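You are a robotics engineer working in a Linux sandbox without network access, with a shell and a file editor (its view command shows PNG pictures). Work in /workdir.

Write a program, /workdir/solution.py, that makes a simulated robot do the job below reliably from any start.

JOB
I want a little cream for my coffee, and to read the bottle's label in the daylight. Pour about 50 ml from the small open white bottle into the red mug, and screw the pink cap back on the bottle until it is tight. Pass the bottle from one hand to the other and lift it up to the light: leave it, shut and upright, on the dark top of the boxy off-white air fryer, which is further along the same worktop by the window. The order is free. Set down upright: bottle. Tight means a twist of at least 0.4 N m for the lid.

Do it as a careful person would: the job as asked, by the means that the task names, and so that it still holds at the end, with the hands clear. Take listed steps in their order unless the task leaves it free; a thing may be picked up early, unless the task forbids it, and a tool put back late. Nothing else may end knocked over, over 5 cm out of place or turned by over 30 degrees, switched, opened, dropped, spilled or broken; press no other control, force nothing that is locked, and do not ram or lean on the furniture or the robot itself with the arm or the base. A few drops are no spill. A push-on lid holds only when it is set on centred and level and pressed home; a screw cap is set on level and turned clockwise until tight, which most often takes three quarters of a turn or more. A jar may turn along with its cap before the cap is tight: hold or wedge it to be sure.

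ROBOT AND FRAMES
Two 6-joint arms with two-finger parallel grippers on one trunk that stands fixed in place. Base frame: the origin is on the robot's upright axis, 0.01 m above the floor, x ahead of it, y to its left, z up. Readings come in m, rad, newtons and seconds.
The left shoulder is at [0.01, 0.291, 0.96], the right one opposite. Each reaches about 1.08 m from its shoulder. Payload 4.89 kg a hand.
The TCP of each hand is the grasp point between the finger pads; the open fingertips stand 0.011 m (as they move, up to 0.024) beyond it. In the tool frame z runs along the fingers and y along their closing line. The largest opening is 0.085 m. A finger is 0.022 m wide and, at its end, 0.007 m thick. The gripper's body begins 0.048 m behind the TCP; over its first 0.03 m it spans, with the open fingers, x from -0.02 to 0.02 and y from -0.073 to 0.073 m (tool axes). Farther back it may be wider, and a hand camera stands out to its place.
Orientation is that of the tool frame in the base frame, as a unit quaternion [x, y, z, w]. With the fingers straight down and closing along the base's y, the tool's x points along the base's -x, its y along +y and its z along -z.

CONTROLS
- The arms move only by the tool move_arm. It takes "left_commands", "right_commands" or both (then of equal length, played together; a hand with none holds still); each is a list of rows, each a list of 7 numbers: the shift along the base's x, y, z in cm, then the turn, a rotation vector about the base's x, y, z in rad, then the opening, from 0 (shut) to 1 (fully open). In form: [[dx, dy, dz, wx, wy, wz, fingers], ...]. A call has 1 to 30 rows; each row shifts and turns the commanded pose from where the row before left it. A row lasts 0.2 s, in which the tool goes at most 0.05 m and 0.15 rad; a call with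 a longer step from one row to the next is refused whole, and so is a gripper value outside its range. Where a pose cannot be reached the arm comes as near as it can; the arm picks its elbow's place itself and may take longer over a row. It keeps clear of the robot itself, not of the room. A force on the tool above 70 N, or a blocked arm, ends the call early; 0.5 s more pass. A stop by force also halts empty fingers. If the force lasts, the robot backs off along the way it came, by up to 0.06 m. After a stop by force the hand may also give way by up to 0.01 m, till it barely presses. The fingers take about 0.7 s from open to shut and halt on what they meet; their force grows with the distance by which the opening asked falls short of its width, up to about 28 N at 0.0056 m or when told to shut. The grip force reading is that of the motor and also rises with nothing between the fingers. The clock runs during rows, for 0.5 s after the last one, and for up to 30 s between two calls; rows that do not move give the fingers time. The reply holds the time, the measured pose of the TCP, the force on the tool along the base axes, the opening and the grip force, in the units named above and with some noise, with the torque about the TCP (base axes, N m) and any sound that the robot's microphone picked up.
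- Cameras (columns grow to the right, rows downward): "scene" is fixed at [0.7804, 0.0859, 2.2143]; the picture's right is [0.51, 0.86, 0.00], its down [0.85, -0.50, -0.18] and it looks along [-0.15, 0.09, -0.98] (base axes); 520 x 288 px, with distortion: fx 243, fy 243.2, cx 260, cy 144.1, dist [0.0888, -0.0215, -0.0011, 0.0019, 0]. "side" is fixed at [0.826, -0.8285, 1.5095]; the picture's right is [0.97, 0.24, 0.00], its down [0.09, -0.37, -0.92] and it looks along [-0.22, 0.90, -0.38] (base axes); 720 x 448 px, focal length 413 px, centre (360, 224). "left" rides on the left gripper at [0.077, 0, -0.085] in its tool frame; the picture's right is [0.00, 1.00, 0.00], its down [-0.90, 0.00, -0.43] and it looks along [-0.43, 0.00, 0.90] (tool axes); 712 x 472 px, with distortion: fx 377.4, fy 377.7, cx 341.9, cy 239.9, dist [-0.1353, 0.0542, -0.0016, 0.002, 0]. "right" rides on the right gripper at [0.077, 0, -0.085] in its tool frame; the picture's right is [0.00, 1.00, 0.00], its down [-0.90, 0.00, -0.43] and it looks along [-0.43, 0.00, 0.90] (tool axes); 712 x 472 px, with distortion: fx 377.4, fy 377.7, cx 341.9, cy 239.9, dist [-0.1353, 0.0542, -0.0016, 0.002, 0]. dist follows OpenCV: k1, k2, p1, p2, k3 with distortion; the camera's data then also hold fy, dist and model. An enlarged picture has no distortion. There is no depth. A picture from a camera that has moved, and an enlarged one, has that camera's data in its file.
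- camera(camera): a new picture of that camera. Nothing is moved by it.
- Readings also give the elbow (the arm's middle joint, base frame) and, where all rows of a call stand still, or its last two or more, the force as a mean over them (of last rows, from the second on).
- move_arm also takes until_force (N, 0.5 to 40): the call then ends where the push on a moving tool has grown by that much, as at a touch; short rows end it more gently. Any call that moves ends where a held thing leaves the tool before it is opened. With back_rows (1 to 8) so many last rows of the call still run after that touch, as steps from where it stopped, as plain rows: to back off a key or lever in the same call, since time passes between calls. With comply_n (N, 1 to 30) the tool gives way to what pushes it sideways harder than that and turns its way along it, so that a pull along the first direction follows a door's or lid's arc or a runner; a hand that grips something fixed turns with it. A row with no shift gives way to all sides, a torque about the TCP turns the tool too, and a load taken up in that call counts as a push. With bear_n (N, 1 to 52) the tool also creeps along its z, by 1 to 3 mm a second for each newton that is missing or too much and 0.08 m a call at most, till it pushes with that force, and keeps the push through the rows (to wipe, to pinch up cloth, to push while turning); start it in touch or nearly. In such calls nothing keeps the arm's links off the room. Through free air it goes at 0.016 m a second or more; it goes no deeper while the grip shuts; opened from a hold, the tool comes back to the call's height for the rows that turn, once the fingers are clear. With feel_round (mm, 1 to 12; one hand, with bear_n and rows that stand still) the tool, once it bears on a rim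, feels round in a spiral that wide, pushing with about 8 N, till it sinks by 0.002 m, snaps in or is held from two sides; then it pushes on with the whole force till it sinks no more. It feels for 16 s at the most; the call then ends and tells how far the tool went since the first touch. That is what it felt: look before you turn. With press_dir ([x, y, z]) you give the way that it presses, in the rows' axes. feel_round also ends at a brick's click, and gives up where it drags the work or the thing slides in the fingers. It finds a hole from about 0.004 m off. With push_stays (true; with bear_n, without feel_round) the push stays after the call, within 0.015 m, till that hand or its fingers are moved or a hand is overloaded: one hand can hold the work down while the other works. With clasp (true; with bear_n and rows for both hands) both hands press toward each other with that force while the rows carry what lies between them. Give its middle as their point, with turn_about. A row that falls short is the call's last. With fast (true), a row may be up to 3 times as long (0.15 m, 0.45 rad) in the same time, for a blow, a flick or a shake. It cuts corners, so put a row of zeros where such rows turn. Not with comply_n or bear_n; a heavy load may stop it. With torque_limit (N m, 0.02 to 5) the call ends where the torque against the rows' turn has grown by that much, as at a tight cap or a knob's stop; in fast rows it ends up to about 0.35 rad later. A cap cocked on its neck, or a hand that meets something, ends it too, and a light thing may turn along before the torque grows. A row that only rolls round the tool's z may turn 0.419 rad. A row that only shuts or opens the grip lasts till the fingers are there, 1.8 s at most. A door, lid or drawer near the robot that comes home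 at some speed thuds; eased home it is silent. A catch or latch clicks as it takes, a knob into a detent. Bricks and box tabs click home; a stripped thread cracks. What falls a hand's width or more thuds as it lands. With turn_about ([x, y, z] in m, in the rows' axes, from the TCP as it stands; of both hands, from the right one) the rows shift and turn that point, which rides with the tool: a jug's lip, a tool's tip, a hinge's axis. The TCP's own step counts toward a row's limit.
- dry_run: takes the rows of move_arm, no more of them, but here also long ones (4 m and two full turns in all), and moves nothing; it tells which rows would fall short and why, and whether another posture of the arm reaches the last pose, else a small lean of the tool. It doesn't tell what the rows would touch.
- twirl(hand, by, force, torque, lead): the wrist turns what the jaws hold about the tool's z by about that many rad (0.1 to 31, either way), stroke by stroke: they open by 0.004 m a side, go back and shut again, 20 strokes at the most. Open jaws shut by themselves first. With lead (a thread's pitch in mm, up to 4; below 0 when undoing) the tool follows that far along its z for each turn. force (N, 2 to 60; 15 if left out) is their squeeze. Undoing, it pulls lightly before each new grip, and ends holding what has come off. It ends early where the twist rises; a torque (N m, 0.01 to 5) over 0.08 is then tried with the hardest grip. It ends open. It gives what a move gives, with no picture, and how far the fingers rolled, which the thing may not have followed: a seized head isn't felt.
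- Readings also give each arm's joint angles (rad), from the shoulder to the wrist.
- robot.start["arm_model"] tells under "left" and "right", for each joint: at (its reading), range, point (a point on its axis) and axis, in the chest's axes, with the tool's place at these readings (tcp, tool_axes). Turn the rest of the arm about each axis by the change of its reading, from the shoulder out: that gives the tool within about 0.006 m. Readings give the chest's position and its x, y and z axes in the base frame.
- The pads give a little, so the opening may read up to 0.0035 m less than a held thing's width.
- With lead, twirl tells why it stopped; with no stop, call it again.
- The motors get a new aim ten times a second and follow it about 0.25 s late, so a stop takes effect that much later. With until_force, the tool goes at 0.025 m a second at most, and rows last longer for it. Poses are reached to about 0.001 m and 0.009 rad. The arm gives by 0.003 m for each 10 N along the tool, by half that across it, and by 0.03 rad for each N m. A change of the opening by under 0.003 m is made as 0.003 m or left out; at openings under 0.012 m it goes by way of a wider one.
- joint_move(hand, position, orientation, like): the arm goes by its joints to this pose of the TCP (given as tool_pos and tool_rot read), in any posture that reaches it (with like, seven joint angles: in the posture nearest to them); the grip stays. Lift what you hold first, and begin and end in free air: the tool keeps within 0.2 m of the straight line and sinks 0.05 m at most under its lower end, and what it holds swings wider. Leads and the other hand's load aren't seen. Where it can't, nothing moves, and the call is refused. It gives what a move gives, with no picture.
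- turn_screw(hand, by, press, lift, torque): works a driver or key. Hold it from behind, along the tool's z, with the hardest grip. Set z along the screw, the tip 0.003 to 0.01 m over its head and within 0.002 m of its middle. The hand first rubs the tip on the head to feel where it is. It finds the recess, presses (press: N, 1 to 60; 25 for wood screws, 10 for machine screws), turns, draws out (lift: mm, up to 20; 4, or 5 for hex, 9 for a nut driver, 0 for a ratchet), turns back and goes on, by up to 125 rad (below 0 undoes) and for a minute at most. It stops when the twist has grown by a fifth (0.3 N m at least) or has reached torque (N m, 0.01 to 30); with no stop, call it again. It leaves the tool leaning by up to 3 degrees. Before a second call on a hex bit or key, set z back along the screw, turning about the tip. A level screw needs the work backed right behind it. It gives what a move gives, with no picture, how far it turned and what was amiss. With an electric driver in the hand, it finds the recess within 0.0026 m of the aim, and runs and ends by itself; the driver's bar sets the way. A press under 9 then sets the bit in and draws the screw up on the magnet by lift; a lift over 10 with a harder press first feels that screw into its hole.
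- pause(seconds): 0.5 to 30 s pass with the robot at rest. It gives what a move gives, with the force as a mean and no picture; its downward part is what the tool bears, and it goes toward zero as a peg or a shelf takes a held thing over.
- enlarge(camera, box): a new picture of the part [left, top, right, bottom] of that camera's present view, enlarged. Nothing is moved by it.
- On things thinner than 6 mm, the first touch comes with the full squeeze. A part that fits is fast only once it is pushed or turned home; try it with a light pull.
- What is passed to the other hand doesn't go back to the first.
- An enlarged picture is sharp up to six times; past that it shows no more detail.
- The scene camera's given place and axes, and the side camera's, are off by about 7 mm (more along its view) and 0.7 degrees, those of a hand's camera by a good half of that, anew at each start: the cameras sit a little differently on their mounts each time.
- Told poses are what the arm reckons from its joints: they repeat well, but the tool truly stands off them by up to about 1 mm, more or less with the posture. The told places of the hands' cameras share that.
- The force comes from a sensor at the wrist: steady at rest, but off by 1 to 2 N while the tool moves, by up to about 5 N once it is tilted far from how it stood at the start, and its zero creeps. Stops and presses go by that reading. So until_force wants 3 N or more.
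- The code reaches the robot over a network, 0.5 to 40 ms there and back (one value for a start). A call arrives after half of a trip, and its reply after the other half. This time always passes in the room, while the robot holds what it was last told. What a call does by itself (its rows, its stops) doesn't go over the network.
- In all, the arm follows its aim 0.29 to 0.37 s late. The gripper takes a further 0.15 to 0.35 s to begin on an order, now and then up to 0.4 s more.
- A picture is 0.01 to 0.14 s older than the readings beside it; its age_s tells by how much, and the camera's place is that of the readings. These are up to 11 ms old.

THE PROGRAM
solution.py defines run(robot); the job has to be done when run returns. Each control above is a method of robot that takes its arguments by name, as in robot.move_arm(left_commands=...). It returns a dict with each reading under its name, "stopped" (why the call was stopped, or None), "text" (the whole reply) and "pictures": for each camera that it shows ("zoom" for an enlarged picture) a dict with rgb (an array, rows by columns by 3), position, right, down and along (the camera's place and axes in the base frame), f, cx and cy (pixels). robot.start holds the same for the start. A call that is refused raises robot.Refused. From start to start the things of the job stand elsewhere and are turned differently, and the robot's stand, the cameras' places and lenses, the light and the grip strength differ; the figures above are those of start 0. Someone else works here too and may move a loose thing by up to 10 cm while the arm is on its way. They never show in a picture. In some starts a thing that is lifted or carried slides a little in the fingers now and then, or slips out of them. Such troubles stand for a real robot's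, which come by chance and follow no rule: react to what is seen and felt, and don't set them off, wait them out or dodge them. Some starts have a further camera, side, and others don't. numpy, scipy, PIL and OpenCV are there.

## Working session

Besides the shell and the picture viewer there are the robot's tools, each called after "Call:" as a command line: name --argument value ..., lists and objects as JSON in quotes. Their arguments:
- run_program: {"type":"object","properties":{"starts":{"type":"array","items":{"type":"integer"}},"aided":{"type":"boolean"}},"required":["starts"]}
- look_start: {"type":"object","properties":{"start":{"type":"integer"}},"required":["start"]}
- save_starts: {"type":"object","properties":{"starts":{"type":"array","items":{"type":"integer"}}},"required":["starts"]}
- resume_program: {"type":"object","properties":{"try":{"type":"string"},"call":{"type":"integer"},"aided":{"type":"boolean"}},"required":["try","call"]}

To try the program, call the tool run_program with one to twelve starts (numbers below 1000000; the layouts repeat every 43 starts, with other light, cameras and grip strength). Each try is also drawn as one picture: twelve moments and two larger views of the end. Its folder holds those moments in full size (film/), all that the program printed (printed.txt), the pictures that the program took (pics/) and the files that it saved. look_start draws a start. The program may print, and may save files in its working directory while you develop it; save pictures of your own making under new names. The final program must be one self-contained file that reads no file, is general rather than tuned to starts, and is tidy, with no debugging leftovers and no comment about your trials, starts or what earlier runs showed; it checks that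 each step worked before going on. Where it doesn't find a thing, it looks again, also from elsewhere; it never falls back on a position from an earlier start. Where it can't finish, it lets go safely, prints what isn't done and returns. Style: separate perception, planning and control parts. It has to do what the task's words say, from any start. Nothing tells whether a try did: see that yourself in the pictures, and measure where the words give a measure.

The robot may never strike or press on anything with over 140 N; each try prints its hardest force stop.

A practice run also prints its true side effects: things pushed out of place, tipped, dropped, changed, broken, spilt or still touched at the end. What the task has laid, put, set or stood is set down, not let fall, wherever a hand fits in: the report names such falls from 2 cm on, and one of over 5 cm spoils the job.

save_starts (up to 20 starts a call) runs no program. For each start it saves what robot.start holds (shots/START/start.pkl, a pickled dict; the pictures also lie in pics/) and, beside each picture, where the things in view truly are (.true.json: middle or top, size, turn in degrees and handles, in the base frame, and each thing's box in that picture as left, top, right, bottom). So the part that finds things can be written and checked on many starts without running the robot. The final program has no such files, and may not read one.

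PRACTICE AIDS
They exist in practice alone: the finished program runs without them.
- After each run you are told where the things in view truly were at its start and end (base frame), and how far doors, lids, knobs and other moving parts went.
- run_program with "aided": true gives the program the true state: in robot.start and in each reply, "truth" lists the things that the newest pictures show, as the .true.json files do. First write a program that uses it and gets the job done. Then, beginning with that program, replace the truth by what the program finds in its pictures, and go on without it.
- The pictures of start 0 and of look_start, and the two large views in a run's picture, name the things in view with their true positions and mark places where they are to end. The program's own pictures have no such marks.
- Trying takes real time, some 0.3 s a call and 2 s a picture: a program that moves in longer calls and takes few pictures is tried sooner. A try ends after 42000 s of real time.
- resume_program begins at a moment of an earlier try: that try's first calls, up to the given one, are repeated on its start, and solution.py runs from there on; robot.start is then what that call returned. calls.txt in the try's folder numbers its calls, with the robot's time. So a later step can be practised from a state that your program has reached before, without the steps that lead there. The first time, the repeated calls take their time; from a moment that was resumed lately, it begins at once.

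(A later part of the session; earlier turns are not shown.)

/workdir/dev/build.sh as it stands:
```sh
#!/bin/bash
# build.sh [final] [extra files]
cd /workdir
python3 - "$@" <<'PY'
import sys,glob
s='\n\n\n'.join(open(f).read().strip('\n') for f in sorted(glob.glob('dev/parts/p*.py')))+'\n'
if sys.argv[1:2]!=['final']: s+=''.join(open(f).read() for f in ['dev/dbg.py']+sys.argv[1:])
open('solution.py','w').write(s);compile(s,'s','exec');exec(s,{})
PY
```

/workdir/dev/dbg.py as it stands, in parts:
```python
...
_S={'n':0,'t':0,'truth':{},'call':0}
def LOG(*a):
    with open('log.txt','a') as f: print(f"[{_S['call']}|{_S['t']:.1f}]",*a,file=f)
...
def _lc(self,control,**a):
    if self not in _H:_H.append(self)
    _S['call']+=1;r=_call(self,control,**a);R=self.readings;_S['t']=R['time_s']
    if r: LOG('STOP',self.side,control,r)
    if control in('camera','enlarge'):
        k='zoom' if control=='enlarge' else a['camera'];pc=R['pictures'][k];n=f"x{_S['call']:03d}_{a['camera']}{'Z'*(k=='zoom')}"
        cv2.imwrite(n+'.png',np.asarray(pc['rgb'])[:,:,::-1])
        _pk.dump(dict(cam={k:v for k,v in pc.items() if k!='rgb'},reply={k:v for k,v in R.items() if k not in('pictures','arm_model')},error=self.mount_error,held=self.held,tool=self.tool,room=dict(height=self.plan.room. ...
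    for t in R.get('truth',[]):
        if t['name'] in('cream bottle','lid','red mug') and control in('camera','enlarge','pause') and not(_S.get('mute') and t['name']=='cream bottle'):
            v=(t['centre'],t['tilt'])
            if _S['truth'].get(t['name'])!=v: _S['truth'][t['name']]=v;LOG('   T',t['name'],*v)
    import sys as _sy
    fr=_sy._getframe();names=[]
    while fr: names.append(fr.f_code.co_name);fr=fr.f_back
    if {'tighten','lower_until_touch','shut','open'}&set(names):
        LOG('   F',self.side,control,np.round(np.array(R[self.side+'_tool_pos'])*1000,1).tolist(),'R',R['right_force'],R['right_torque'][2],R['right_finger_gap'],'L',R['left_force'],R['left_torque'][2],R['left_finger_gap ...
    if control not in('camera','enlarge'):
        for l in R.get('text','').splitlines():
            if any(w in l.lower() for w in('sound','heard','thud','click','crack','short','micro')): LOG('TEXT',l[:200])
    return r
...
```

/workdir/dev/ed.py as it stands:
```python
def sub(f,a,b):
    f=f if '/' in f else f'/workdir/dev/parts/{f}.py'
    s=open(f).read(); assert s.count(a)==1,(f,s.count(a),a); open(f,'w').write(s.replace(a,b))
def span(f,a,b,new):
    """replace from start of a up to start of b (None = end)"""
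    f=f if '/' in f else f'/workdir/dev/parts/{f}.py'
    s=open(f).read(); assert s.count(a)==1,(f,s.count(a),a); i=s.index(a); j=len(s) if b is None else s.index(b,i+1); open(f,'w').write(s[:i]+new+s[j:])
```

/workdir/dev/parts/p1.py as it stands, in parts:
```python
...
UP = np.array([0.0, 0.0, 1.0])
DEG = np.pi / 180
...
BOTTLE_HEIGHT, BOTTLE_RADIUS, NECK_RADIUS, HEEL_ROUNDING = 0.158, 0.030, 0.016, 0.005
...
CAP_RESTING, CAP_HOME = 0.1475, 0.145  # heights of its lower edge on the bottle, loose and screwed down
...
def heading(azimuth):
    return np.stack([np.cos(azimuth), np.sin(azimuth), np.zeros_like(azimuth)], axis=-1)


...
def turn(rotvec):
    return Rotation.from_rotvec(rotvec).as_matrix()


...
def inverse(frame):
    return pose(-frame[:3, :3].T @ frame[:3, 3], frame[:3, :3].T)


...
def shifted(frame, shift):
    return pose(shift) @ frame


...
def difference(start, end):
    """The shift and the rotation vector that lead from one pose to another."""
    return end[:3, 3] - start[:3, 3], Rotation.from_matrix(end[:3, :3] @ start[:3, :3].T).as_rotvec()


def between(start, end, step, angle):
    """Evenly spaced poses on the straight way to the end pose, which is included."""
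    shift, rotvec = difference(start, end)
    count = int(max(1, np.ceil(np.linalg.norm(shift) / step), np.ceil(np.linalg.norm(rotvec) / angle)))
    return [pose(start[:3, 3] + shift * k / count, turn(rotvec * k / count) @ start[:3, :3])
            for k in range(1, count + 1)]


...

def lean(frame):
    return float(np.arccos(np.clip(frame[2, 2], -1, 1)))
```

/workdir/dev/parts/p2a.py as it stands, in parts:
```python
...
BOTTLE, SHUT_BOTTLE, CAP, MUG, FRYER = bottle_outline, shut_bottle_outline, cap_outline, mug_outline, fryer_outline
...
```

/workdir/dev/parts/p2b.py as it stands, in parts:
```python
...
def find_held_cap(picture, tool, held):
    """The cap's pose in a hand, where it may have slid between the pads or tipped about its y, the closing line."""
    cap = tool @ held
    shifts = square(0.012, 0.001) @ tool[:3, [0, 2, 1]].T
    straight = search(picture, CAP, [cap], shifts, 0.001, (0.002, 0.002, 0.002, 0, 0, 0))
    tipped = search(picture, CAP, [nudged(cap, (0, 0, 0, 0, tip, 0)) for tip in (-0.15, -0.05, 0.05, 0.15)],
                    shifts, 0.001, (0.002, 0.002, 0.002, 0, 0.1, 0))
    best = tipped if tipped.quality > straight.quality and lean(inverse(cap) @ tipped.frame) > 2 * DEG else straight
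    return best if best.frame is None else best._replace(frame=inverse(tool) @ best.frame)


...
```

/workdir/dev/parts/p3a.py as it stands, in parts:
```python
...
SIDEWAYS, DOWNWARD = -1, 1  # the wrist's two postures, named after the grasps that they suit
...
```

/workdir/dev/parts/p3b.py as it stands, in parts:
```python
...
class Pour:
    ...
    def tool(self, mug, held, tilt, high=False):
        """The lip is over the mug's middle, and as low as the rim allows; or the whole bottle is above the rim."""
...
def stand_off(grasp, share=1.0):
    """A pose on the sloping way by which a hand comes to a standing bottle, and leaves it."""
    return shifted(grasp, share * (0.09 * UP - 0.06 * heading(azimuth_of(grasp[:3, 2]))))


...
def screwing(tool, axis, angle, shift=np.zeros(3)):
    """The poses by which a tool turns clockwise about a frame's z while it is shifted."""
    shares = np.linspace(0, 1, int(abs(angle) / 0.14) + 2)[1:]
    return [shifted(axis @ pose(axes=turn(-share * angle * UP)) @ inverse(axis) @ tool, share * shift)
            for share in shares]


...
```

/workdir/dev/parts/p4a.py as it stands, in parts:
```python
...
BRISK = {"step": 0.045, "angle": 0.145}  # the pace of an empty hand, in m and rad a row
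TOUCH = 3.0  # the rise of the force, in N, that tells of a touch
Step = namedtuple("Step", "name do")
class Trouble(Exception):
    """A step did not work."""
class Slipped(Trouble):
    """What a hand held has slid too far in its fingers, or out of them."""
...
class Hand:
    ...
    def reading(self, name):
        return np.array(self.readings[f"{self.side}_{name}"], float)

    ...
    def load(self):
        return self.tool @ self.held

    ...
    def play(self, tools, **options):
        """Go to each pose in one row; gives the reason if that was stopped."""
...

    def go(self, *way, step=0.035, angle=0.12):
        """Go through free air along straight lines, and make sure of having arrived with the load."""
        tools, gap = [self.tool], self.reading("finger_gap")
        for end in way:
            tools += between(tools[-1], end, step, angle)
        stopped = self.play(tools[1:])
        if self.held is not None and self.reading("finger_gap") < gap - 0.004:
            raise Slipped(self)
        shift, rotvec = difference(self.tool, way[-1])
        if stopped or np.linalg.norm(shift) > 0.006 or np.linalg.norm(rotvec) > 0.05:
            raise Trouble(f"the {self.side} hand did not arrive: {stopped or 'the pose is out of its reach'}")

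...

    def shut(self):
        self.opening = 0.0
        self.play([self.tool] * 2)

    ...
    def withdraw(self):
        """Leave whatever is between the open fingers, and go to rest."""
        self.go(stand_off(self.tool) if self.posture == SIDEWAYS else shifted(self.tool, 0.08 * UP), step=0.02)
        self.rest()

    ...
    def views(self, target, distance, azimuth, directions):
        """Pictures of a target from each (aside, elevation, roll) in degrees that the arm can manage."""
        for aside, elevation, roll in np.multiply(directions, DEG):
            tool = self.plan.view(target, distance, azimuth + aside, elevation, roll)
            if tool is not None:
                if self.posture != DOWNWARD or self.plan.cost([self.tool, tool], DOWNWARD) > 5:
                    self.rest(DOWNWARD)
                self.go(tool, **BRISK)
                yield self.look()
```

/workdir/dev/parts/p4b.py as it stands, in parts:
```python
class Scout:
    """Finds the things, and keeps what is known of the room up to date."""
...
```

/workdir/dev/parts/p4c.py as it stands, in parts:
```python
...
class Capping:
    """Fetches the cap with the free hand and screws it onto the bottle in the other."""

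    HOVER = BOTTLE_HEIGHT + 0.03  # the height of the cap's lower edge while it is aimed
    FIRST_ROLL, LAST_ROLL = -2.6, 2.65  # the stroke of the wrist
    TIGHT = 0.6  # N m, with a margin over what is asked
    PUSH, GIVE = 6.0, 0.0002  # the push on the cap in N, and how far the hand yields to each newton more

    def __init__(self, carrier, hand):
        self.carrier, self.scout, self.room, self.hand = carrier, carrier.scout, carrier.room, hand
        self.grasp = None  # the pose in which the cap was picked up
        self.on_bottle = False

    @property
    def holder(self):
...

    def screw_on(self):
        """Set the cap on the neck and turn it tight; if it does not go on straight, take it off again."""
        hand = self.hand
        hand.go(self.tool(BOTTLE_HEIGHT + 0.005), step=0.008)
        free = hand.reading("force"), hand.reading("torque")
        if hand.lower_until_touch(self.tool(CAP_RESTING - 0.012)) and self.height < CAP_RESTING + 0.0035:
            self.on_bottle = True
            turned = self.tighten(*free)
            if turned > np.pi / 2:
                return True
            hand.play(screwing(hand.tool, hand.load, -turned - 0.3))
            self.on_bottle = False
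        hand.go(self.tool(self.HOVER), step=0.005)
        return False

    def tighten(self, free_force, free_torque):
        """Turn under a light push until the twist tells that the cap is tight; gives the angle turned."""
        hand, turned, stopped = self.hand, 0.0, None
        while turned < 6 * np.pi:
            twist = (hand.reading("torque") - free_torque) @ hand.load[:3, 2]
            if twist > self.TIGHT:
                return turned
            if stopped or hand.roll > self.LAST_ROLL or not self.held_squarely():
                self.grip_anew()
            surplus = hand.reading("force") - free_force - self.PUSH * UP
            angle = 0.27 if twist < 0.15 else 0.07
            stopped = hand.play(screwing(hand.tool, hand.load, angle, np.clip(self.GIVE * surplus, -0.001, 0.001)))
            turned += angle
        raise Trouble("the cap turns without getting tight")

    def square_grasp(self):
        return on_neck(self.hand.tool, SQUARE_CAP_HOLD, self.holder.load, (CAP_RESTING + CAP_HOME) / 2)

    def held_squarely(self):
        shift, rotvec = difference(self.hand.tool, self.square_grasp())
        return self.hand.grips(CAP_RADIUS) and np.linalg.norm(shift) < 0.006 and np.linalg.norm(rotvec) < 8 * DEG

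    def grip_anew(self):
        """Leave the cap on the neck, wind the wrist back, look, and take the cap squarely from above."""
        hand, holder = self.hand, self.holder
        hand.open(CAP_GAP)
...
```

```bash
cd /workdir/dev && python3 - <<'EOF'
from ed import *
span('p4a','    def go(self, *way','    def shut(self)','''    def head_for(self, *way, step=0.035, angle=0.12):
        """Go through free air along straight lines, as far as the arm can."""
        tools, gap = [self.tool], self.reading("finger_gap")
        for end in way:
            tools += between(tools[-1], end, step, angle)
        stopped = self.play(tools[1:])
        if self.held is not None and self.reading("finger_gap") < gap - 0.004:
            raise Slipped(self)
        if stopped:
            raise Trouble(f"the {self.side} hand did not get through ({stopped})")

    def go(self, *way, **pace):
        """Go through free air along straight lines, and make sure of having arrived."""
        self.head_for(*way, **pace)
        shift, rotvec = difference(self.tool, way[-1])
        if np.linalg.norm(shift) > 0.006 or np.linalg.norm(rotvec) > 0.05:
            raise Trouble(f"the {self.side} hand did not reach a pose")

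    def lower_until_touch(self, end):
        """Go down slowly toward a pose until stopped twice at one height; False if nothing bears the hand."""
        for _ in range(8):
            height = self.tool[2, 3]
            if not self.play(between(self.tool, end, 0.001, 0.02), until_force=TOUCH):
                break
            if height - self.tool[2, 3] < 0.0025:
                return True
        return False

''')
sub('p4a','TOUCH = 3.0','TOUCH = 4.0')
sub('p4a','''        self.go(stand_off(self.tool) if self.posture == SIDEWAYS else shifted(self.tool, 0.08 * UP), step=0.02)''',
'''        self.head_for(stand_off(self.tool) if self.posture == SIDEWAYS else shifted(self.tool, 0.08 * UP), step=0.02)''')
sub('p4a','''                self.go(tool, **BRISK)
                yield''','''                self.head_for(tool, **BRISK)
                yield''')
sub('p2b','''tipped.quality > straight.quality and lean(inverse(cap) @ tipped.frame) > 2 * DEG else straight''','''tipped.quality > straight.quality + 0.2 else straight''')
span('p1','\n\ndef lean(frame)',None,'')
span('p4c','    def screw_on(self):','    def square_grasp','''    def screw_on(self):
        """Set the cap on the neck and turn it tight; if it does not go on straight, take it off again."""
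        hand = self.hand
        hand.go(self.tool(BOTTLE_HEIGHT + 0.008), step=0.008)
        free = hand.reading("force"), hand.reading("torque")
        if self.seat():
            self.on_bottle = True
            turned = self.tighten(*free)
            if turned > np.pi / 2:
                return True
            hand.play(screwing(hand.tool, hand.load, -turned - 0.3))
            self.on_bottle = False
        hand.go(self.tool(self.HOVER), step=0.005)
        return False

    def seat(self):
        """Lower the cap until it rests on the thread; where it meets the rim instead, try a little to each side."""
        hand, ring = self.hand, heading(np.array([0, 180, 90, 270]) * DEG)
        for aside in np.vstack([np.zeros(3), 0.001 * ring, 0.002 * ring @ turn(45 * DEG * UP)]):
            hand.go(shifted(self.tool(BOTTLE_HEIGHT + 0.005), aside), step=0.004)
            if not hand.lower_until_touch(shifted(self.tool(CAP_RESTING - 0.015), aside)):
                break
            if self.height < CAP_RESTING + 0.0035:
                return True
        return False

    def tighten(self, free_force, free_torque):
        """Turn under a light push until the twist tells that the cap is tight; gives the angle turned."""
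        hand, turned, stopped, twists = self.hand, 0.0, None, []
        while turned < 6 * np.pi:
            twists.append((hand.reading("torque") - free_torque) @ hand.load[:3, 2])
            if twists[-1] > self.TIGHT or sum(twist > self.TIGHT_ENOUGH for twist in twists) > 6:
                return turned
            if stopped or hand.roll > self.LAST_ROLL or not self.held_squarely():
                self.grip_anew()
            surplus = hand.reading("force") - free_force - self.PUSH * UP
            angle = 0.27 if twists[-1] < 0.15 else 0.07
            stopped = hand.play(screwing(hand.tool, hand.load, angle, np.clip(self.GIVE * surplus, -0.001, 0.001)))
            turned += angle
        raise Trouble("the cap turns without getting tight")

''')
sub('p4c','''    TIGHT = 0.6  # N m, with a margin over what is asked
''','''    TIGHT, TIGHT_ENOUGH = 0.6, 0.46  # N m: the twist aimed at, and the one that will do if the bottle turns along
''')
EOF
grep -n 'lean(' parts/*.py; cd ..; sed -i "s/if r: LOG('STOP',self.side,control,r)/if r: LOG('STOP',self.side,control,r) if 'as much as was asked' not in r else LOG('   touch',r[:18])/" dev/dbg.py; dev/build.sh; cat dev/summ.py
```

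```text
import sys,glob,re
for run in sorted(sum((glob.glob('/workdir/runs/'+a+'*') for a in sys.argv[1:]),[]),key=lambda r:(r.split('_')[0],int(r.split('start')[1]))):
    try: L=open(run+'/log.txt').read().splitlines()
    except: continue
    n=int(run.split('start')[1]);T='\n'.join(L)
    obs=[l.split() for l in L if ' OBS ' in l]
    k=next((i for i,o in enumerate(obs) if o[4]=='None' or float(o[4])>3),len(obs))
    print(f"== {run.split('/')[-1]} L{n%43}",' '.join(f"{o[2]}:{o[4].split('.')[0].replace('None','-')}{'' if o[3]=='True' else '!'}" for o in obs[k:]),'| mugq',min([o[6] for o in obs],default=''),'grip',*(obs[0][8],obs[-1][8]) if obs else '')
    ev=[re.sub(r'\|[\d.]+\]',']',l)[:110] for l in L if re.search(r'!!|STOP|TEXT|-> False|>> (put_back|grip_anew|seek_mug|start_over|leave|relay)',l)]
    q=lambda nm:min(re.findall(nm+r' -> q=([\d.]+)',T),default='')
    tw=[re.search(r'\] (-?[\d.]+) 0\.0',L[i-1]).group(1)+'@'+l.split()[-1][:4] for i,l in enumerate(L) if 'tighten ->' in l and re.search(r'\] (-?[\d.]+) 0\.0',L[i-1])]
    print('   q fryer',q('find_fryer'),'bottle',q('find_near bottle'),'cap',q('find_near cap'),'mug',q('find_near mug'),'held',*[x[1:] for x in re.findall(r'find_held -> q=([\d.]+)',T)],'c&n',*re.findall(r'neck -> \(q=([\d.]+).*q=([\d.]+)',T),'twist',*tw)
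    if ev: print('   ',' ; '.join(ev[:14]))
```

```bash
cd /workdir; cat > dev/inject.py <<'EOF'

# ---- development only: pretend that a thing has been moved since the survey, by falsifying the belief
_sv=Scout.survey
def _survey(self):
    _sv(self)
    if _S.get('inj'): return
    _S['inj']=1
    h=int(abs(self.hand.robot.start['left_tool_pos'][0])*1e4+.5);rng=np.random.default_rng(h)
    thing=[MUG,BOTTLE,CAP,MUG,None,None][h%6]
    if thing is not None:
        d=rng.uniform(.02,.1)*heading(rng.uniform(0,6.28));LOG('!! INJECT',thing.__name__,d.round(3))
        self.room.things[thing]=shifted(self.room.things[thing],d)
Scout.survey=_survey
EOF
dev/build.sh dev/inject.py; cp -r dev/parts dev/bak/parts_020; python3 - <<'EOF'
import sys;sys.path.insert(0,'/workdir/dev')
from ed import *
sub('/workdir/dev/summ.py',"""'held',*[x[1:] for x in re.findall(r'find_held -> q=([\\d.]+)',T)],'c&n',*re.findall(r'neck -> \\(q=([\\d.]+).*q=([\\d.]+)',T),""",
"""'neck',*re.findall(r'neck -> \\(q=([\\d.]+)',T),'hcap',q('find_held_cap'),'end',*re.findall(r'find_near shut_bottle -> q=([\\d.]+)',T),'touch',*re.findall(r'touch stopped in row (\\d+)',T),""")
EOF
```

```text
(no output)
```

Call:
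run_program --starts '[479,490,493,494,495,496,497,498,499,500,501,502]' --aided true

```text
start 479: the program ran to its end; ended at 348 s after 240 calls; force stops 0; side effects: none; picture: runs/020_start479/film.png
truly, at the start (base frame, m): cream bottle middle [0.504, -0.773, 0.987], turned -109.0 degrees; red mug middle [0.284, -0.769, 0.954], turned -59.0 degrees; air fryer middle [0.85, -0.448, 1.058], turned -136.0 degrees
truly, at the end (base frame, m): cream bottle middle [0.853, -0.439, 1.287], turned -169.0 degrees; red mug middle [0.284, -0.769, 0.954], turned -59.0 degrees; air fryer middle [0.85, -0.448, 1.058], turned -136.0 degrees; air fryer timer dial middle [0.706, -0.382, 1.144], turned to 0.0 degrees (shut 0.0, open 270.0); air fryer temperature dial middle [0.79, -0.302, 1.144], turned to 0.0 degrees (shut 0.0, open 270.0); sugar bowl middle [0.541, -0.531, 0.933], turned -46.0 degrees; air fryer basket middle [0.79, -0.386, 0.994], slid to 0.0 (shut 0.0, open 0.195)
truly, parts that move: air fryer timer dial turns from 0 (shut) to 270 (open) degrees: 0 at the start, 0 to 0 on the way, 0 at the end; air fryer temperature dial turns from 0 (shut) to 270 (open) degrees: 0 at the start, 0 to 0 on the way, 0 at the end; can crusher ram slides from 0 (shut) to 100 (open) mm: 0 at the start, 0 to 0 on the way, 0 at the end; air fryer basket slides from 0 (shut) to 195 (open) mm: 0 at the start, 0 to 0 on the way, 0 at the end; can crusher lever turns from 0 (shut) to 125 (open) degrees: 0 at the start, 0 to 0 on the way, 0 at the end; sandwich press switch turns from -7 (shut) to 7 (open) degrees: -7 at the start, -7 to -7 on the way, -7 at the end; food box cupboard right door turns from 0 (shut) to 95 (open) degrees: 0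 at the start, 0 to 0 on the way, 0 at the end; sandwich press plate turns from 0 (shut) to 100 (open) degrees: -0 at the start, -0 to -0 on the way, -0 at the end
Done: about 47 ml are in the mug, and the shut bottle stands on the air fryer.

start 490: the program ran to its end; ended at 283 s after 196 calls; force stops 0; side effects: none; picture: runs/020_start490/film.png
truly, at the start (base frame, m): cream bottle middle [0.796, -0.136, 0.989], turned -157.0 degrees; red mug middle [0.754, -0.26, 0.956], turned 67.0 degrees; air fryer middle [0.777, 0.331, 1.06], turned -89.0 degrees; air fryer timer dial middle [0.631, 0.27, 1.146], turned to 0.0 degrees (shut 0.0, open 270.0)
truly, at the end (base frame, m): cream bottle middle [0.761, 0.328, 1.289], turned -23.0 degrees; red mug middle [0.754, -0.26, 0.956], turned 67.0 degrees; air fryer middle [0.777, 0.331, 1.06], turned -89.0 degrees; air fryer timer dial middle [0.631, 0.27, 1.146], turned to 0.0 degrees (shut 0.0, open 270.0); air fryer temperature dial middle [0.628, 0.386, 1.146], turned to 0.0 degrees (shut 0.0, open 270.0); air fryer basket middle [0.69, 0.329, 0.997], slid to 0.0 (shut 0.0, open 0.195); lid middle [0.761, 0.328, 1.364], turned -59.0 degrees; sugar bowl middle [0.68, 0.037, 0.935], turned 2.0 degrees
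truly, parts that move: air fryer timer dial turns from 0 (shut) to 270 (open) degrees: 0 at the start, 0 to 0 on the way, 0 at the end; air fryer temperature dial turns from 0 (shut) to 270 (open) degrees: 0 at the start, 0 to 0 on the way, 0 at the end; air fryer basket slides from 0 (shut) to 195 (open) mm: 0 at the start, 0 to 0 on the way, 0 at the end; can crusher ram slides from 0 (shut) to 100 (open) mm: 0 at the start, 0 to 0 on the way, 0 at the end; can crusher lever turns from 0 (shut) to 125 (open) degrees: 0 at the start, 0 to 0 on the way, 0 at the end; sandwich press switch turns from -7 (shut) to 7 (open) degrees: -7 at the start, -7 to -7 on the way, -7 at the end; food box cupboard right door turns from 0 (shut) to 95 (open) degrees: 0 at the start, 0 to 0 on the way, 0 at the end; sandwich press plate turns from 0 (shut) to 100 (open) degrees: -0 at the start, -0 to -0 on the way, -0 at the end
Done: about 51 ml are in the mug, and the shut bottle stands on the air fryer.

start 493: the program ran to its end; ended at 250 s after 180 calls; force stops 0; side effects: none; picture: runs/020_start493/film.png
truly, at the start (base frame, m): cream bottle middle [0.873, -0.129, 0.987], turned -135.0 degrees; red mug middle [0.871, -0.288, 0.954], turned -54.0 degrees; air fryer middle [0.915, 0.294, 1.058], turned -93.0 degrees
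truly, at the end (base frame, m): cream bottle middle [0.909, 0.296, 1.287], turned -23.0 degrees; red mug middle [0.871, -0.288, 0.954], turned -54.0 degrees; air fryer middle [0.915, 0.294, 1.058], turned -93.0 degrees; air fryer timer dial middle [0.764, 0.245, 1.144], turned to 0.0 degrees (shut 0.0, open 270.0); air fryer temperature dial middle [0.771, 0.361, 1.144], turned to 0.0 degrees (shut 0.0, open 270.0); air fryer basket middle [0.828, 0.299, 0.995], slid to 0.0 (shut 0.0, open 0.195)
truly, parts that move: air fryer timer dial turns from 0 (shut) to 270 (open) degrees: 0 at the start, 0 to 0 on the way, 0 at the end; air fryer temperature dial turns from 0 (shut) to 270 (open) degrees: 0 at the start, 0 to 0 on the way, 0 at the end; can crusher ram slides from 0 (shut) to 100 (open) mm: 0 at the start, 0 to 0 on the way, 0 at the end; air fryer basket slides from 0 (shut) to 195 (open) mm: 0 at the start, 0 to 0 on the way, 0 at the end; can crusher lever turns from 0 (shut) to 125 (open) degrees: 0 at the start, 0 to 0 on the way, 0 at the end; food box cupboard right door turns from 0 (shut) to 95 (open) degrees: 0 at the start, 0 to 0 on the way, 0 at the end; breakfast cupboard left door turns from 0 (shut) to 95 (open) degrees: 0 at the start, 0 to 0 on the way, 0 at the end; sandwich press switch turns from -7 (shut) to 7 (open) degrees: -7 at the start, -7 to -7 on the way, -7 at the end
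Done: about 51 ml are in the mug, and the shut bottle stands on the air fryer.

start 494: the program ran to its end; ended at 244 s after 180 calls; force stops 0; side effects: none; picture: runs/020_start494/film.png
truly, at the start (base frame, m): cream bottle middle [0.879, -0.039, 0.974], turned 80.0 degrees; red mug middle [0.889, -0.283, 0.941], turned 65.0 degrees; air fryer middle [0.857, 0.368, 1.045], turned -89.0 degrees
truly, at the end (base frame, m): cream bottle middle [0.844, 0.368, 1.274], turned -168.0 degrees; red mug middle [0.889, -0.283, 0.941], turned 65.0 degrees; air fryer middle [0.857, 0.368, 1.045], turned -89.0 degrees; air fryer timer dial middle [0.71, 0.307, 1.131], turned to 0.0 degrees (shut 0.0, open 270.0); air fryer temperature dial middle [0.708, 0.423, 1.131], turned to 0.0 degrees (shut 0.0, open 270.0); air fryer basket middle [0.77, 0.366, 0.981], slid to 0.0 (shut 0.0, open 0.195); lid middle [0.844, 0.368, 1.348], turned -52.0 degrees; sugar bowl middle [0.75, 0.071, 0.92], turned 1.0 degrees
truly, parts that move: air fryer timer dial turns from 0 (shut) to 270 (open) degrees: 0 at the start, 0 to 0 on the way, 0 at the end; air fryer temperature dial turns from 0 (shut) to 270 (open) degrees: 0 at the start, 0 to 0 on the way, 0 at the end; can crusher ram slides from 0 (shut) to 100 (open) mm: 0 at the start, 0 to 0 on the way, 0 at the end; air fryer basket slides from 0 (shut) to 195 (open) mm: 0 at the start, 0 to 0 on the way, 0 at the end; can crusher lever turns from 0 (shut) to 125 (open) degrees: 0 at the start, 0 to 0 on the way, 0 at the end; food box cupboard right door turns from 0 (shut) to 95 (open) degrees: 0 at the start, 0 to 0 on the way, 0 at the end; sandwich press plate turns from 0 (shut) to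 100 (open) degrees: -0 at the start, -0 to -0 on the way, -0 at the end
Done: about 49 ml are in the mug, and the shut bottle stands on the air fryer.

start 495: the program ran to its end; ended at 243 s after 176 calls; force stops 0; side effects: none; picture: runs/020_start495/film.png
truly, at the start (base frame, m): cream bottle middle [0.821, -0.191, 0.971], turned 83.0 degrees; red mug middle [0.734, -0.367, 0.938], turned -63.0 degrees; air fryer middle [0.905, 0.254, 1.042], turned -96.0 degrees
truly, at the end (base frame, m): cream bottle middle [0.888, 0.256, 1.271], turned -163.0 degrees; red mug middle [0.734, -0.367, 0.938], turned -63.0 degrees; air fryer middle [0.905, 0.254, 1.042], turned -96.0 degrees; air fryer timer dial middle [0.752, 0.212, 1.128], turned to 0.0 degrees (shut 0.0, open 270.0); air fryer temperature dial middle [0.765, 0.327, 1.128], turned to 0.0 degrees (shut 0.0, open 270.0); air fryer basket middle [0.819, 0.263, 0.979], slid to 0.0 (shut 0.0, open 0.195); lid middle [0.888, 0.256, 1.346], turned -58.0 degrees
truly, parts that move: air fryer timer dial turns from 0 (shut) to 270 (open) degrees: 0 at the start, 0 to 0 on the way, 0 at the end; air fryer temperature dial turns from 0 (shut) to 270 (open) degrees: 0 at the start, 0 to 0 on the way, 0 at the end; can crusher ram slides from 0 (shut) to 100 (open) mm: 0 at the start, 0 to 0 on the way, 0 at the end; can crusher lever turns from 0 (shut) to 125 (open) degrees: 0 at the start, 0 to 0 on the way, 0 at the end; air fryer basket slides from 0 (shut) to 195 (open) mm: 0 at the start, 0 to 0 on the way, 0 at the end; sandwich press switch turns from -7 (shut) to 7 (open) degrees: -7 at the start, -7 to -7 on the way, -7 at the end; food box cupboard right door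 turns from 0 (shut) to 95 (open) degrees: 0 at the start, 0 to 0 on the way, 0 at the end; breakfast cupboard left door turns from 0 (shut) to 95 (open) degrees: 0 at the start, 0 to 0 on the way, 0 at the end
Done: about 53 ml are in the mug, and the shut bottle stands on the air fryer.

start 496: the program ran to its end; ended at 270 s after 196 calls; force stops 0; side effects: none; picture: runs/020_start496/film.png
truly, at the start (base frame, m): cream bottle middle [0.809, -0.18, 0.969], turned -178.0 degrees; red mug middle [0.666, -0.393, 0.936], turned -65.0 degrees; air fryer middle [0.841, 0.212, 1.04], turned -95.0 degrees; air fryer timer dial middle [0.689, 0.166, 1.126], turned to 0.0 degrees (shut 0.0, open 270.0)
truly, at the end (base frame, m): cream bottle middle [0.83, 0.213, 1.269], turned -77.0 degrees; red mug middle [0.666, -0.393, 0.936], turned -65.0 degrees; air fryer middle [0.841, 0.212, 1.04], turned -95.0 degrees; air fryer timer dial middle [0.689, 0.166, 1.126], turned to 0.0 degrees (shut 0.0, open 270.0); air fryer temperature dial middle [0.698, 0.282, 1.126], turned to 0.0 degrees (shut 0.0, open 270.0); air fryer basket middle [0.754, 0.219, 0.977], slid to 0.0 (shut 0.0, open 0.195); lid middle [0.83, 0.213, 1.344], turned -59.0 degrees
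truly, parts that move: air fryer timer dial turns from 0 (shut) to 270 (open) degrees: 0 at the start, 0 to 0 on the way, 0 at the end; air fryer temperature dial turns from 0 (shut) to 270 (open) degrees: 0 at the start, 0 to 0 on the way, 0 at the end; can crusher ram slides from 0 (shut) to 100 (open) mm: 0 at the start, 0 to 0 on the way, 0 at the end; breakfast cupboard right door turns from 0 (shut) to 95 (open) degrees: 0 at the start, 0 to 0 on the way, 0 at the end; can crusher lever turns from 0 (shut) to 125 (open) degrees: 0 at the start, 0 to 0 on the way, 0 at the end; air fryer basket slides from 0 (shut) to 195 (open) mm: 0 at the start, 0 to 0 on the way, 0 at the end; sandwich press switch turns from -7 (shut) to 7 (open) degrees: -7 at the start, -7 to -7 on the way, -7 at the end; food box cupboard right door turns from 0 (shut) to 95 (open) degrees: 0 at the start, 0 to 0 on the way, 0 at the end
Done: about 55 ml are in the mug, and the shut bottle stands on the air fryer.

start 497: the program ran to its end; ended at 48 s after 24 calls; force stops 1, the hardest at 313 N; side effects: none; picture: runs/020_start497/film.png
truly, at the start (base frame, m): cream bottle middle [0.859, -0.088, 0.982], turned -100.0 degrees; red mug middle [0.776, -0.195, 0.949], turned 92.0 degrees; air fryer middle [0.86, 0.377, 1.053], turned -86.0 degrees
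truly, at the end (base frame, m): cream bottle middle [0.899, -0.116, 0.982], turned -79.0 degrees; red mug middle [0.751, -0.214, 0.949], turned 87.0 degrees; air fryer middle [0.86, 0.377, 1.053], turned -86.0 degrees; air fryer timer dial middle [0.716, 0.31, 1.139], turned to 0.0 degrees (shut 0.0, open 270.0); air fryer temperature dial middle [0.709, 0.426, 1.139], turned to 0.0 degrees (shut 0.0, open 270.0)
truly, parts that move: air fryer timer dial turns from 0 (shut) to 270 (open) degrees: 0 at the start, 0 to 0 on the way, 0 at the end; air fryer temperature dial turns from 0 (shut) to 270 (open) degrees: 0 at the start, 0 to 0 on the way, 0 at the end; can crusher ram slides from 0 (shut) to 100 (open) mm: 0 at the start, 0 to 0 on the way, 0 at the end; can crusher lever turns from 0 (shut) to 125 (open) degrees: 0 at the start, 0 to 0 on the way, 0 at the end
Stopped because the right hand did not get through (stopped in row 5 (right hand): the force on the tool passed its limit at 313 N (the readings are from after the stop); the commanded pose is now the measured one). Not done: pouring the cream, passing the bottle to the other hand, screwing the cap on, standing the bottle on the air fryer.

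start 498: the program ran to its end; ended at 286 s after 206 calls; force stops 0; side effects: cream bottle is still touched; picture: runs/020_start498/film.png
truly, at the start (base frame, m): cream bottle middle [0.84, -0.031, 0.973], turned 107.0 degrees; red mug middle [0.707, -0.189, 0.94], turned 158.0 degrees; air fryer middle [0.806, 0.375, 1.044], turned -86.0 degrees; air fryer timer dial middle [0.663, 0.306, 1.13], turned to 0.0 degrees (shut 0.0, open 270.0)
truly, at the end (base frame, m): cream bottle middle [0.468, 0.236, 1.251], turned -131.0 degrees; red mug middle [0.707, -0.189, 0.94], turned 158.0 degrees; air fryer middle [0.806, 0.375, 1.044], turned -86.0 degrees; lid middle [0.486, 0.228, 1.323], turned -70.0 degrees; air fryer timer dial middle [0.663, 0.306, 1.13], turned to 0.0 degrees (shut 0.0, open 270.0); air fryer temperature dial middle [0.655, 0.421, 1.13], turned to 0.0 degrees (shut 0.0, open 270.0); air fryer basket middle [0.72, 0.368, 0.981], slid to 0.0 (shut 0.0, open 0.195); sugar bowl middle [0.673, 0.084, 0.919], turned 4.0 degrees; breakfast cupboard left door middle [0.867, 0.156, 1.802], turned to 0.0 degrees (shut 0.0, open 95.0)
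truly, parts that move: air fryer timer dial turns from 0 (shut) to 270 (open) degrees: 0 at the start, 0 to 0 on the way, 0 at the end; air fryer temperature dial turns from 0 (shut) to 270 (open) degrees: 0 at the start, 0 to 0 on the way, 0 at the end; air fryer basket slides from 0 (shut) to 195 (open) mm: 0 at the start, 0 to 0 on the way, 0 at the end; can crusher ram slides from 0 (shut) to 100 (open) mm: 0 at the start, 0 to 0 on the way, 0 at the end; can crusher lever turns from 0 (shut) to 125 (open) degrees: 0 at the start, 0 to 0 on the way, 0 at the end; sandwich press switch turns from -7 (shut) to 7 (open) degrees: -7 at the start, -7 to -7 on the way, -7 at the end; food box cupboard right door turns from 0 (shut) to 95 (open) degrees: 0 at the start, 0 to 0 on the way, 0 at the end; breakfast cupboard left door turns from 0 (shut) to 95 (open) degrees: 0 at the start, 0 to 0 on the way, 0 at the end
Stopped because nothing was felt under the bottle. Not done: standing the bottle on the air fryer.
While letting go, the place for the bottle is out of reach.
While letting go, nothing was felt under the bottle.

start 499: the program ran to its end; ended at 46 s after 24 calls; force stops 0; side effects: none; picture: runs/020_start499/film.png
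truly, at the start (base frame, m): cream bottle middle [0.883, -0.163, 0.972], turned -23.0 degrees; red mug middle [0.762, -0.254, 0.939], turned -104.0 degrees; air fryer middle [0.865, 0.316, 1.043], turned -88.0 degrees
truly, at the end (base frame, m): cream bottle middle [0.883, -0.163, 0.972], turned -23.0 degrees; red mug middle [0.761, -0.255, 0.939], turned -104.0 degrees; air fryer middle [0.865, 0.316, 1.043], turned -88.0 degrees; air fryer timer dial middle [0.72, 0.254, 1.129], turned to 0.0 degrees (shut 0.0, open 270.0); air fryer temperature dial middle [0.716, 0.37, 1.129], turned to 0.0 degrees (shut 0.0, open 270.0)
truly, parts that move: air fryer timer dial turns from 0 (shut) to 270 (open) degrees: 0 at the start, 0 to 0 on the way, 0 at the end; air fryer temperature dial turns from 0 (shut) to 270 (open) degrees: 0 at the start, 0 to 0 on the way, 0 at the end; can crusher ram slides from 0 (shut) to 100 (open) mm: 0 at the start, 0 to 0 on the way, 0 at the end; can crusher lever turns from 0 (shut) to 125 (open) degrees: 0 at the start, 0 to 0 on the way, 0 at the end
Stopped because the right hand did not reach a pose. Not done: pouring the cream, passing the bottle to the other hand, screwing the cap on, standing the bottle on the air fryer.

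start 500: the program ran to its end; ended at 268 s after 195 calls; force stops 0; side effects: none; picture: runs/020_start500/film.png
truly, at the start (base frame, m): cream bottle middle [0.891, -0.146, 0.98], turned 135.0 degrees; red mug middle [0.927, -0.306, 0.947], turned -21.0 degrees; air fryer middle [0.867, 0.338, 1.051], turned -86.0 degrees
truly, at the end (base frame, m): cream bottle middle [0.866, 0.333, 1.28], turned -108.0 degrees; red mug middle [0.927, -0.306, 0.947], turned -21.0 degrees; air fryer middle [0.867, 0.338, 1.051], turned -86.0 degrees; air fryer timer dial middle [0.724, 0.27, 1.137], turned to 0.0 degrees (shut 0.0, open 270.0); air fryer temperature dial middle [0.715, 0.385, 1.137], turned to 0.0 degrees (shut 0.0, open 270.0); air fryer basket middle [0.78, 0.332, 0.987], slid to 0.0 (shut 0.0, open 0.195); lid middle [0.866, 0.333, 1.354], turned -45.0 degrees
truly, parts that move: air fryer timer dial turns from 0 (shut) to 270 (open) degrees: 0 at the start, 0 to 0 on the way, 0 at the end; air fryer temperature dial turns from 0 (shut) to 270 (open) degrees: 0 at the start, 0 to 0 on the way, 0 at the end; can crusher ram slides from 0 (shut) to 100 (open) mm: 0 at the start, 0 to 0 on the way, 0 at the end; can crusher lever turns from 0 (shut) to 125 (open) degrees: 0 at the start, 0 to 0 on the way, 0 at the end; air fryer basket slides from 0 (shut) to 195 (open) mm: 0 at the start, 0 to 0 on the way, 0 at the end; sandwich press switch turns from -7 (shut) to 7 (open) degrees: -7 at the start, -7 to -7 on the way, -7 at the end; food box cupboard right door turns from 0 (shut) to 95 (open) degrees: 0 at the start, 0 to 0 on the way, 0 at the end; sandwich press plate turns from 0 (shut) to 100 (open) degrees: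 -0 at the start, -0 to -0 on the way, -0 at the end
Done: about 53 ml are in the mug, and the shut bottle stands on the air fryer.

start 501: the program ran to its end; ended at 271 s after 192 calls; force stops 0; side effects: none; picture: runs/020_start501/film.png
truly, at the start (base frame, m): cream bottle middle [0.822, -0.177, 0.979], turned 110.0 degrees; red mug middle [0.677, -0.374, 0.946], turned 8.0 degrees; air fryer middle [0.887, 0.246, 1.05], turned -93.0 degrees
truly, at the end (base frame, m): cream bottle middle [0.874, 0.244, 1.279], turned -138.0 degrees; red mug middle [0.677, -0.374, 0.946], turned 8.0 degrees; air fryer middle [0.887, 0.246, 1.05], turned -93.0 degrees; air fryer timer dial middle [0.737, 0.195, 1.136], turned to 0.0 degrees (shut 0.0, open 270.0); air fryer temperature dial middle [0.743, 0.311, 1.136], turned to 0.0 degrees (shut 0.0, open 270.0); air fryer basket middle [0.8, 0.25, 0.986], slid to 0.0 (shut 0.0, open 0.195); lid middle [0.874, 0.244, 1.353], turned -54.0 degrees
truly, parts that move: air fryer timer dial turns from 0 (shut) to 270 (open) degrees: 0 at the start, 0 to 0 on the way, 0 at the end; air fryer temperature dial turns from 0 (shut) to 270 (open) degrees: 0 at the start, 0 to 0 on the way, 0 at the end; can crusher ram slides from 0 (shut) to 100 (open) mm: 0 at the start, 0 to 0 on the way, 0 at the end; air fryer basket slides from 0 (shut) to 195 (open) mm: 0 at the start, 0 to 0 on the way, 0 at the end; can crusher lever turns from 0 (shut) to 125 (open) degrees: 0 at the start, 0 to 0 on the way, 0 at the end; sandwich press switch turns from -7 (shut) to 7 (open) degrees: -7 at the start, -7 to -7 on the way, -7 at the end; food box cupboard right door turns from 0 (shut) to 95 (open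) degrees: 0 at the start, 0 to 0 on the way, 0 at the end; breakfast cupboard left door turns from 0 (shut) to 95 (open) degrees: 0 at the start, 0 to 0 on the way, 0 at the end
Done: about 53 ml are in the mug, and the shut bottle stands on the air fryer.

start 502: the program ran to its end; ended at 270 s after 191 calls; force stops 0; side effects: none; picture: runs/020_start502/film.png
truly, at the start (base frame, m): cream bottle middle [0.875, -0.175, 0.977], turned -132.0 degrees; red mug middle [0.72, -0.355, 0.944], turned 114.0 degrees; air fryer middle [0.885, 0.295, 1.048], turned -90.0 degrees
truly, at the end (base frame, m): cream bottle middle [0.877, 0.294, 1.277], turned -15.0 degrees; red mug middle [0.72, -0.355, 0.944], turned 114.0 degrees; air fryer middle [0.885, 0.295, 1.048], turned -90.0 degrees; air fryer timer dial middle [0.737, 0.237, 1.134], turned to 0.0 degrees (shut 0.0, open 270.0); air fryer temperature dial middle [0.737, 0.353, 1.134], turned to 0.0 degrees (shut 0.0, open 270.0); air fryer basket middle [0.798, 0.295, 0.985], slid to 0.0 (shut 0.0, open 0.195); lid middle [0.877, 0.294, 1.352], turned -49.0 degrees
truly, parts that move: air fryer timer dial turns from 0 (shut) to 270 (open) degrees: 0 at the start, 0 to 0 on the way, 0 at the end; air fryer temperature dial turns from 0 (shut) to 270 (open) degrees: 0 at the start, 0 to 0 on the way, 0 at the end; can crusher ram slides from 0 (shut) to 100 (open) mm: 0 at the start, 0 to 0 on the way, 0 at the end; air fryer basket slides from 0 (shut) to 195 (open) mm: 0 at the start, 0 to 0 on the way, 0 at the end; can crusher lever turns from 0 (shut) to 125 (open) degrees: 0 at the start, 0 to 0 on the way, 0 at the end; sandwich press switch turns from -7 (shut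) to 7 (open) degrees: -7 at the start, -7 to -7 on the way, -7 at the end; food box cupboard right door turns from 0 (shut) to 95 (open) degrees: 0 at the start, 0 to 0 on the way, 0 at the end; breakfast cupboard left door turns from 0 (shut) to 95 (open) degrees: 0 at the start, 0 to 0 on the way, 0 at the end
Done: about 49 ml are in the mug, and the shut bottle stands on the air fryer.
```

```bash
cd /workdir; for s in 497 499; do echo == $s; tail -n +9 runs/020_start$s/log.txt | cut -c1-190 | head -26; done;  echo == 498; grep -A22 '>> stand_on_fryer' runs/020_start498/log.txt | head -24 | cut -c1-150
```

```text
== 497
[12|17.6] calibrate -> ([-0.0027, 0.0052, 0.0012, 0.0035, 0.0034, -0.0103], ([858.2, -88.2, 902.7] z[0.0, 0.0, 1.0], [770.4, -40.0, 902.7] z[0.0, 0.0, 1.0], [760.3, -195.1, 902.7] z[0.0, 0.0
[12|17.6] survey_closely -> True
[12|17.6] !! INJECT mug_outline [-0.038  0.09   0.   ]
[16|33.4] >> close_in
[16|33.4] >> confirm
[17|33.4] find_near bottle -> q=0.87 [858.8, -88.3, 902.4] z[0.0, 0.0, 1.0]
[17|33.4] calibrate -> ([-0.0026, 0.0051, 0.0011, 0.0031, 0.0028, -0.0091], ([858.5, -88.2, 902.5] z[0.0, 0.0, 1.0], [770.7, -39.9, 902.5] z[0.0, 0.0, 1.0], [760.4, -195.1, 902.5] z[0.0, 0.0
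[17|33.4] confirm bottle -> True
[19|34.8] find_near bottle -> q=0.91 [859.1, -88.0, 902.2] z[0.0, 0.0, 1.0]
[20|40.5] STOP right move_arm stopped in row 5 (right hand): the force on the tool passed its limit at 313 N (the readings are from after the stop); the commanded pose is now the measured on
[20|40.5] !! close_in the right hand did not get through (stopped in row 5 (right hand): the force on the tool passed its limit at 313 N (the readings are from after the stop); the commanded
[20|40.5] !! work the right hand did not get through (stopped in row 5 (right hand): the force on the tool passed its limit at 313 N (the readings are from after the stop); the commanded pos
[20|40.5] >> let_go_safely
== 499
[12|18.1] calibrate -> ([0.0003, -0.0003, 0.0032, -0.0018, -0.0044, -0.0035], ([883.3, -164.3, 894.4] z[0.0, 0.0, 1.0], [764.2, -98.2, 894.4] z[0.0, 0.0, 1.0], [778.0, -258.6, 894.4] z[0.0, 
[12|18.1] survey_closely -> True
[12|18.1] !! INJECT mug_outline [ 0.013 -0.095  0.   ]
[16|33.5] >> close_in
[16|33.5] >> confirm
[17|33.5] find_near bottle -> q=0.96 [882.0, -163.9, 894.0] z[0.0, 0.0, 1.0]
[17|33.5] calibrate -> ([0.001, -0.0007, 0.0042, -0.0019, -0.0063, -0.0025], ([883.6, -164.4, 893.6] z[0.0, 0.0, 1.0], [764.8, -98.1, 893.6] z[0.0, 0.0, 1.0], [778.3, -258.4, 893.6] z[0.0, 0
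[17|33.5] confirm bottle -> True
[19|34.9] find_near bottle -> q=0.96 [883.3, -164.3, 893.4] z[0.0, 0.0, 1.0]
[20|36.8] !! close_in the right hand did not reach a pose
[20|36.8] !! work the right hand did not reach a pose
[20|36.8] >> let_go_safely
== 498
[174|226.8] >> stand_on_fryer
[175|226.8] find_held shut_bottle -> q=0.33 [-40.7, 0.6, 14.4] z[0.956, -0.022, -0.292]
[175|226.8] >> bring
[177|233.4]    T cream bottle [0.801, 0.373, 1.321] 0
[177|233.4]    T lid [0.801, 0.373, 1.396] 0
[177|233.4] find_held shut_bottle -> q=0.45 [-64.7, 0.7, 31.3] z[0.875, -0.005, -0.483]
[177|233.4] bring -> [0.8016, 0.3737, 1.1947]
[177|233.4] >> show_to
[180|237.2] find_held shut_bottle -> q=0.20 [-83.5, 0.5, 29.1] z[0.938, -0.003, -0.347]
[183|239.3] find_held shut_bottle -> q=0.07 [-65.2, 0.8, 32.0] z[0.872, -0.005, -0.49]
[183|239.3] >> set_down
[185|247.8]    F left move_arm [805.7, 374.5, 1254.8] R [-0.4, -0.7, 1.7] -0.03 0.056 L [0.8, 1.4, -2.6] -0.19 0.0576 roll 0.14
[186|249.3]    F left move_arm [805.8, 373.9, 1249.7] R [-0.5, -0.8, 1.7] -0.03 0.056 L [0.6, 1.2, -2.5] -0.14 0.0576 roll 0.14
[186|249.3] !! set_down nothing was felt under the bottle
[186|249.3] !! stand_on_fryer nothing was felt under the bottle
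[186|249.3] !! work nothing was felt under the bottle
[186|249.3] >> let_go_safely
[188|255.2] >> put_back
[189|256.6]    T cream bottle [0.815, 0.373, 1.286] 14
[189|256.6]    T lid [0.833, 0.371, 1.358] 14
[190|256.6] find_held shut_bottle -> q=0.42 [-65.2, 1.0, 31.1] z[0.877, -0.006, -0.481]
[192|262.2] >> bring
[192|262.2] !! bring the place for the bottle is out of reach
--
```

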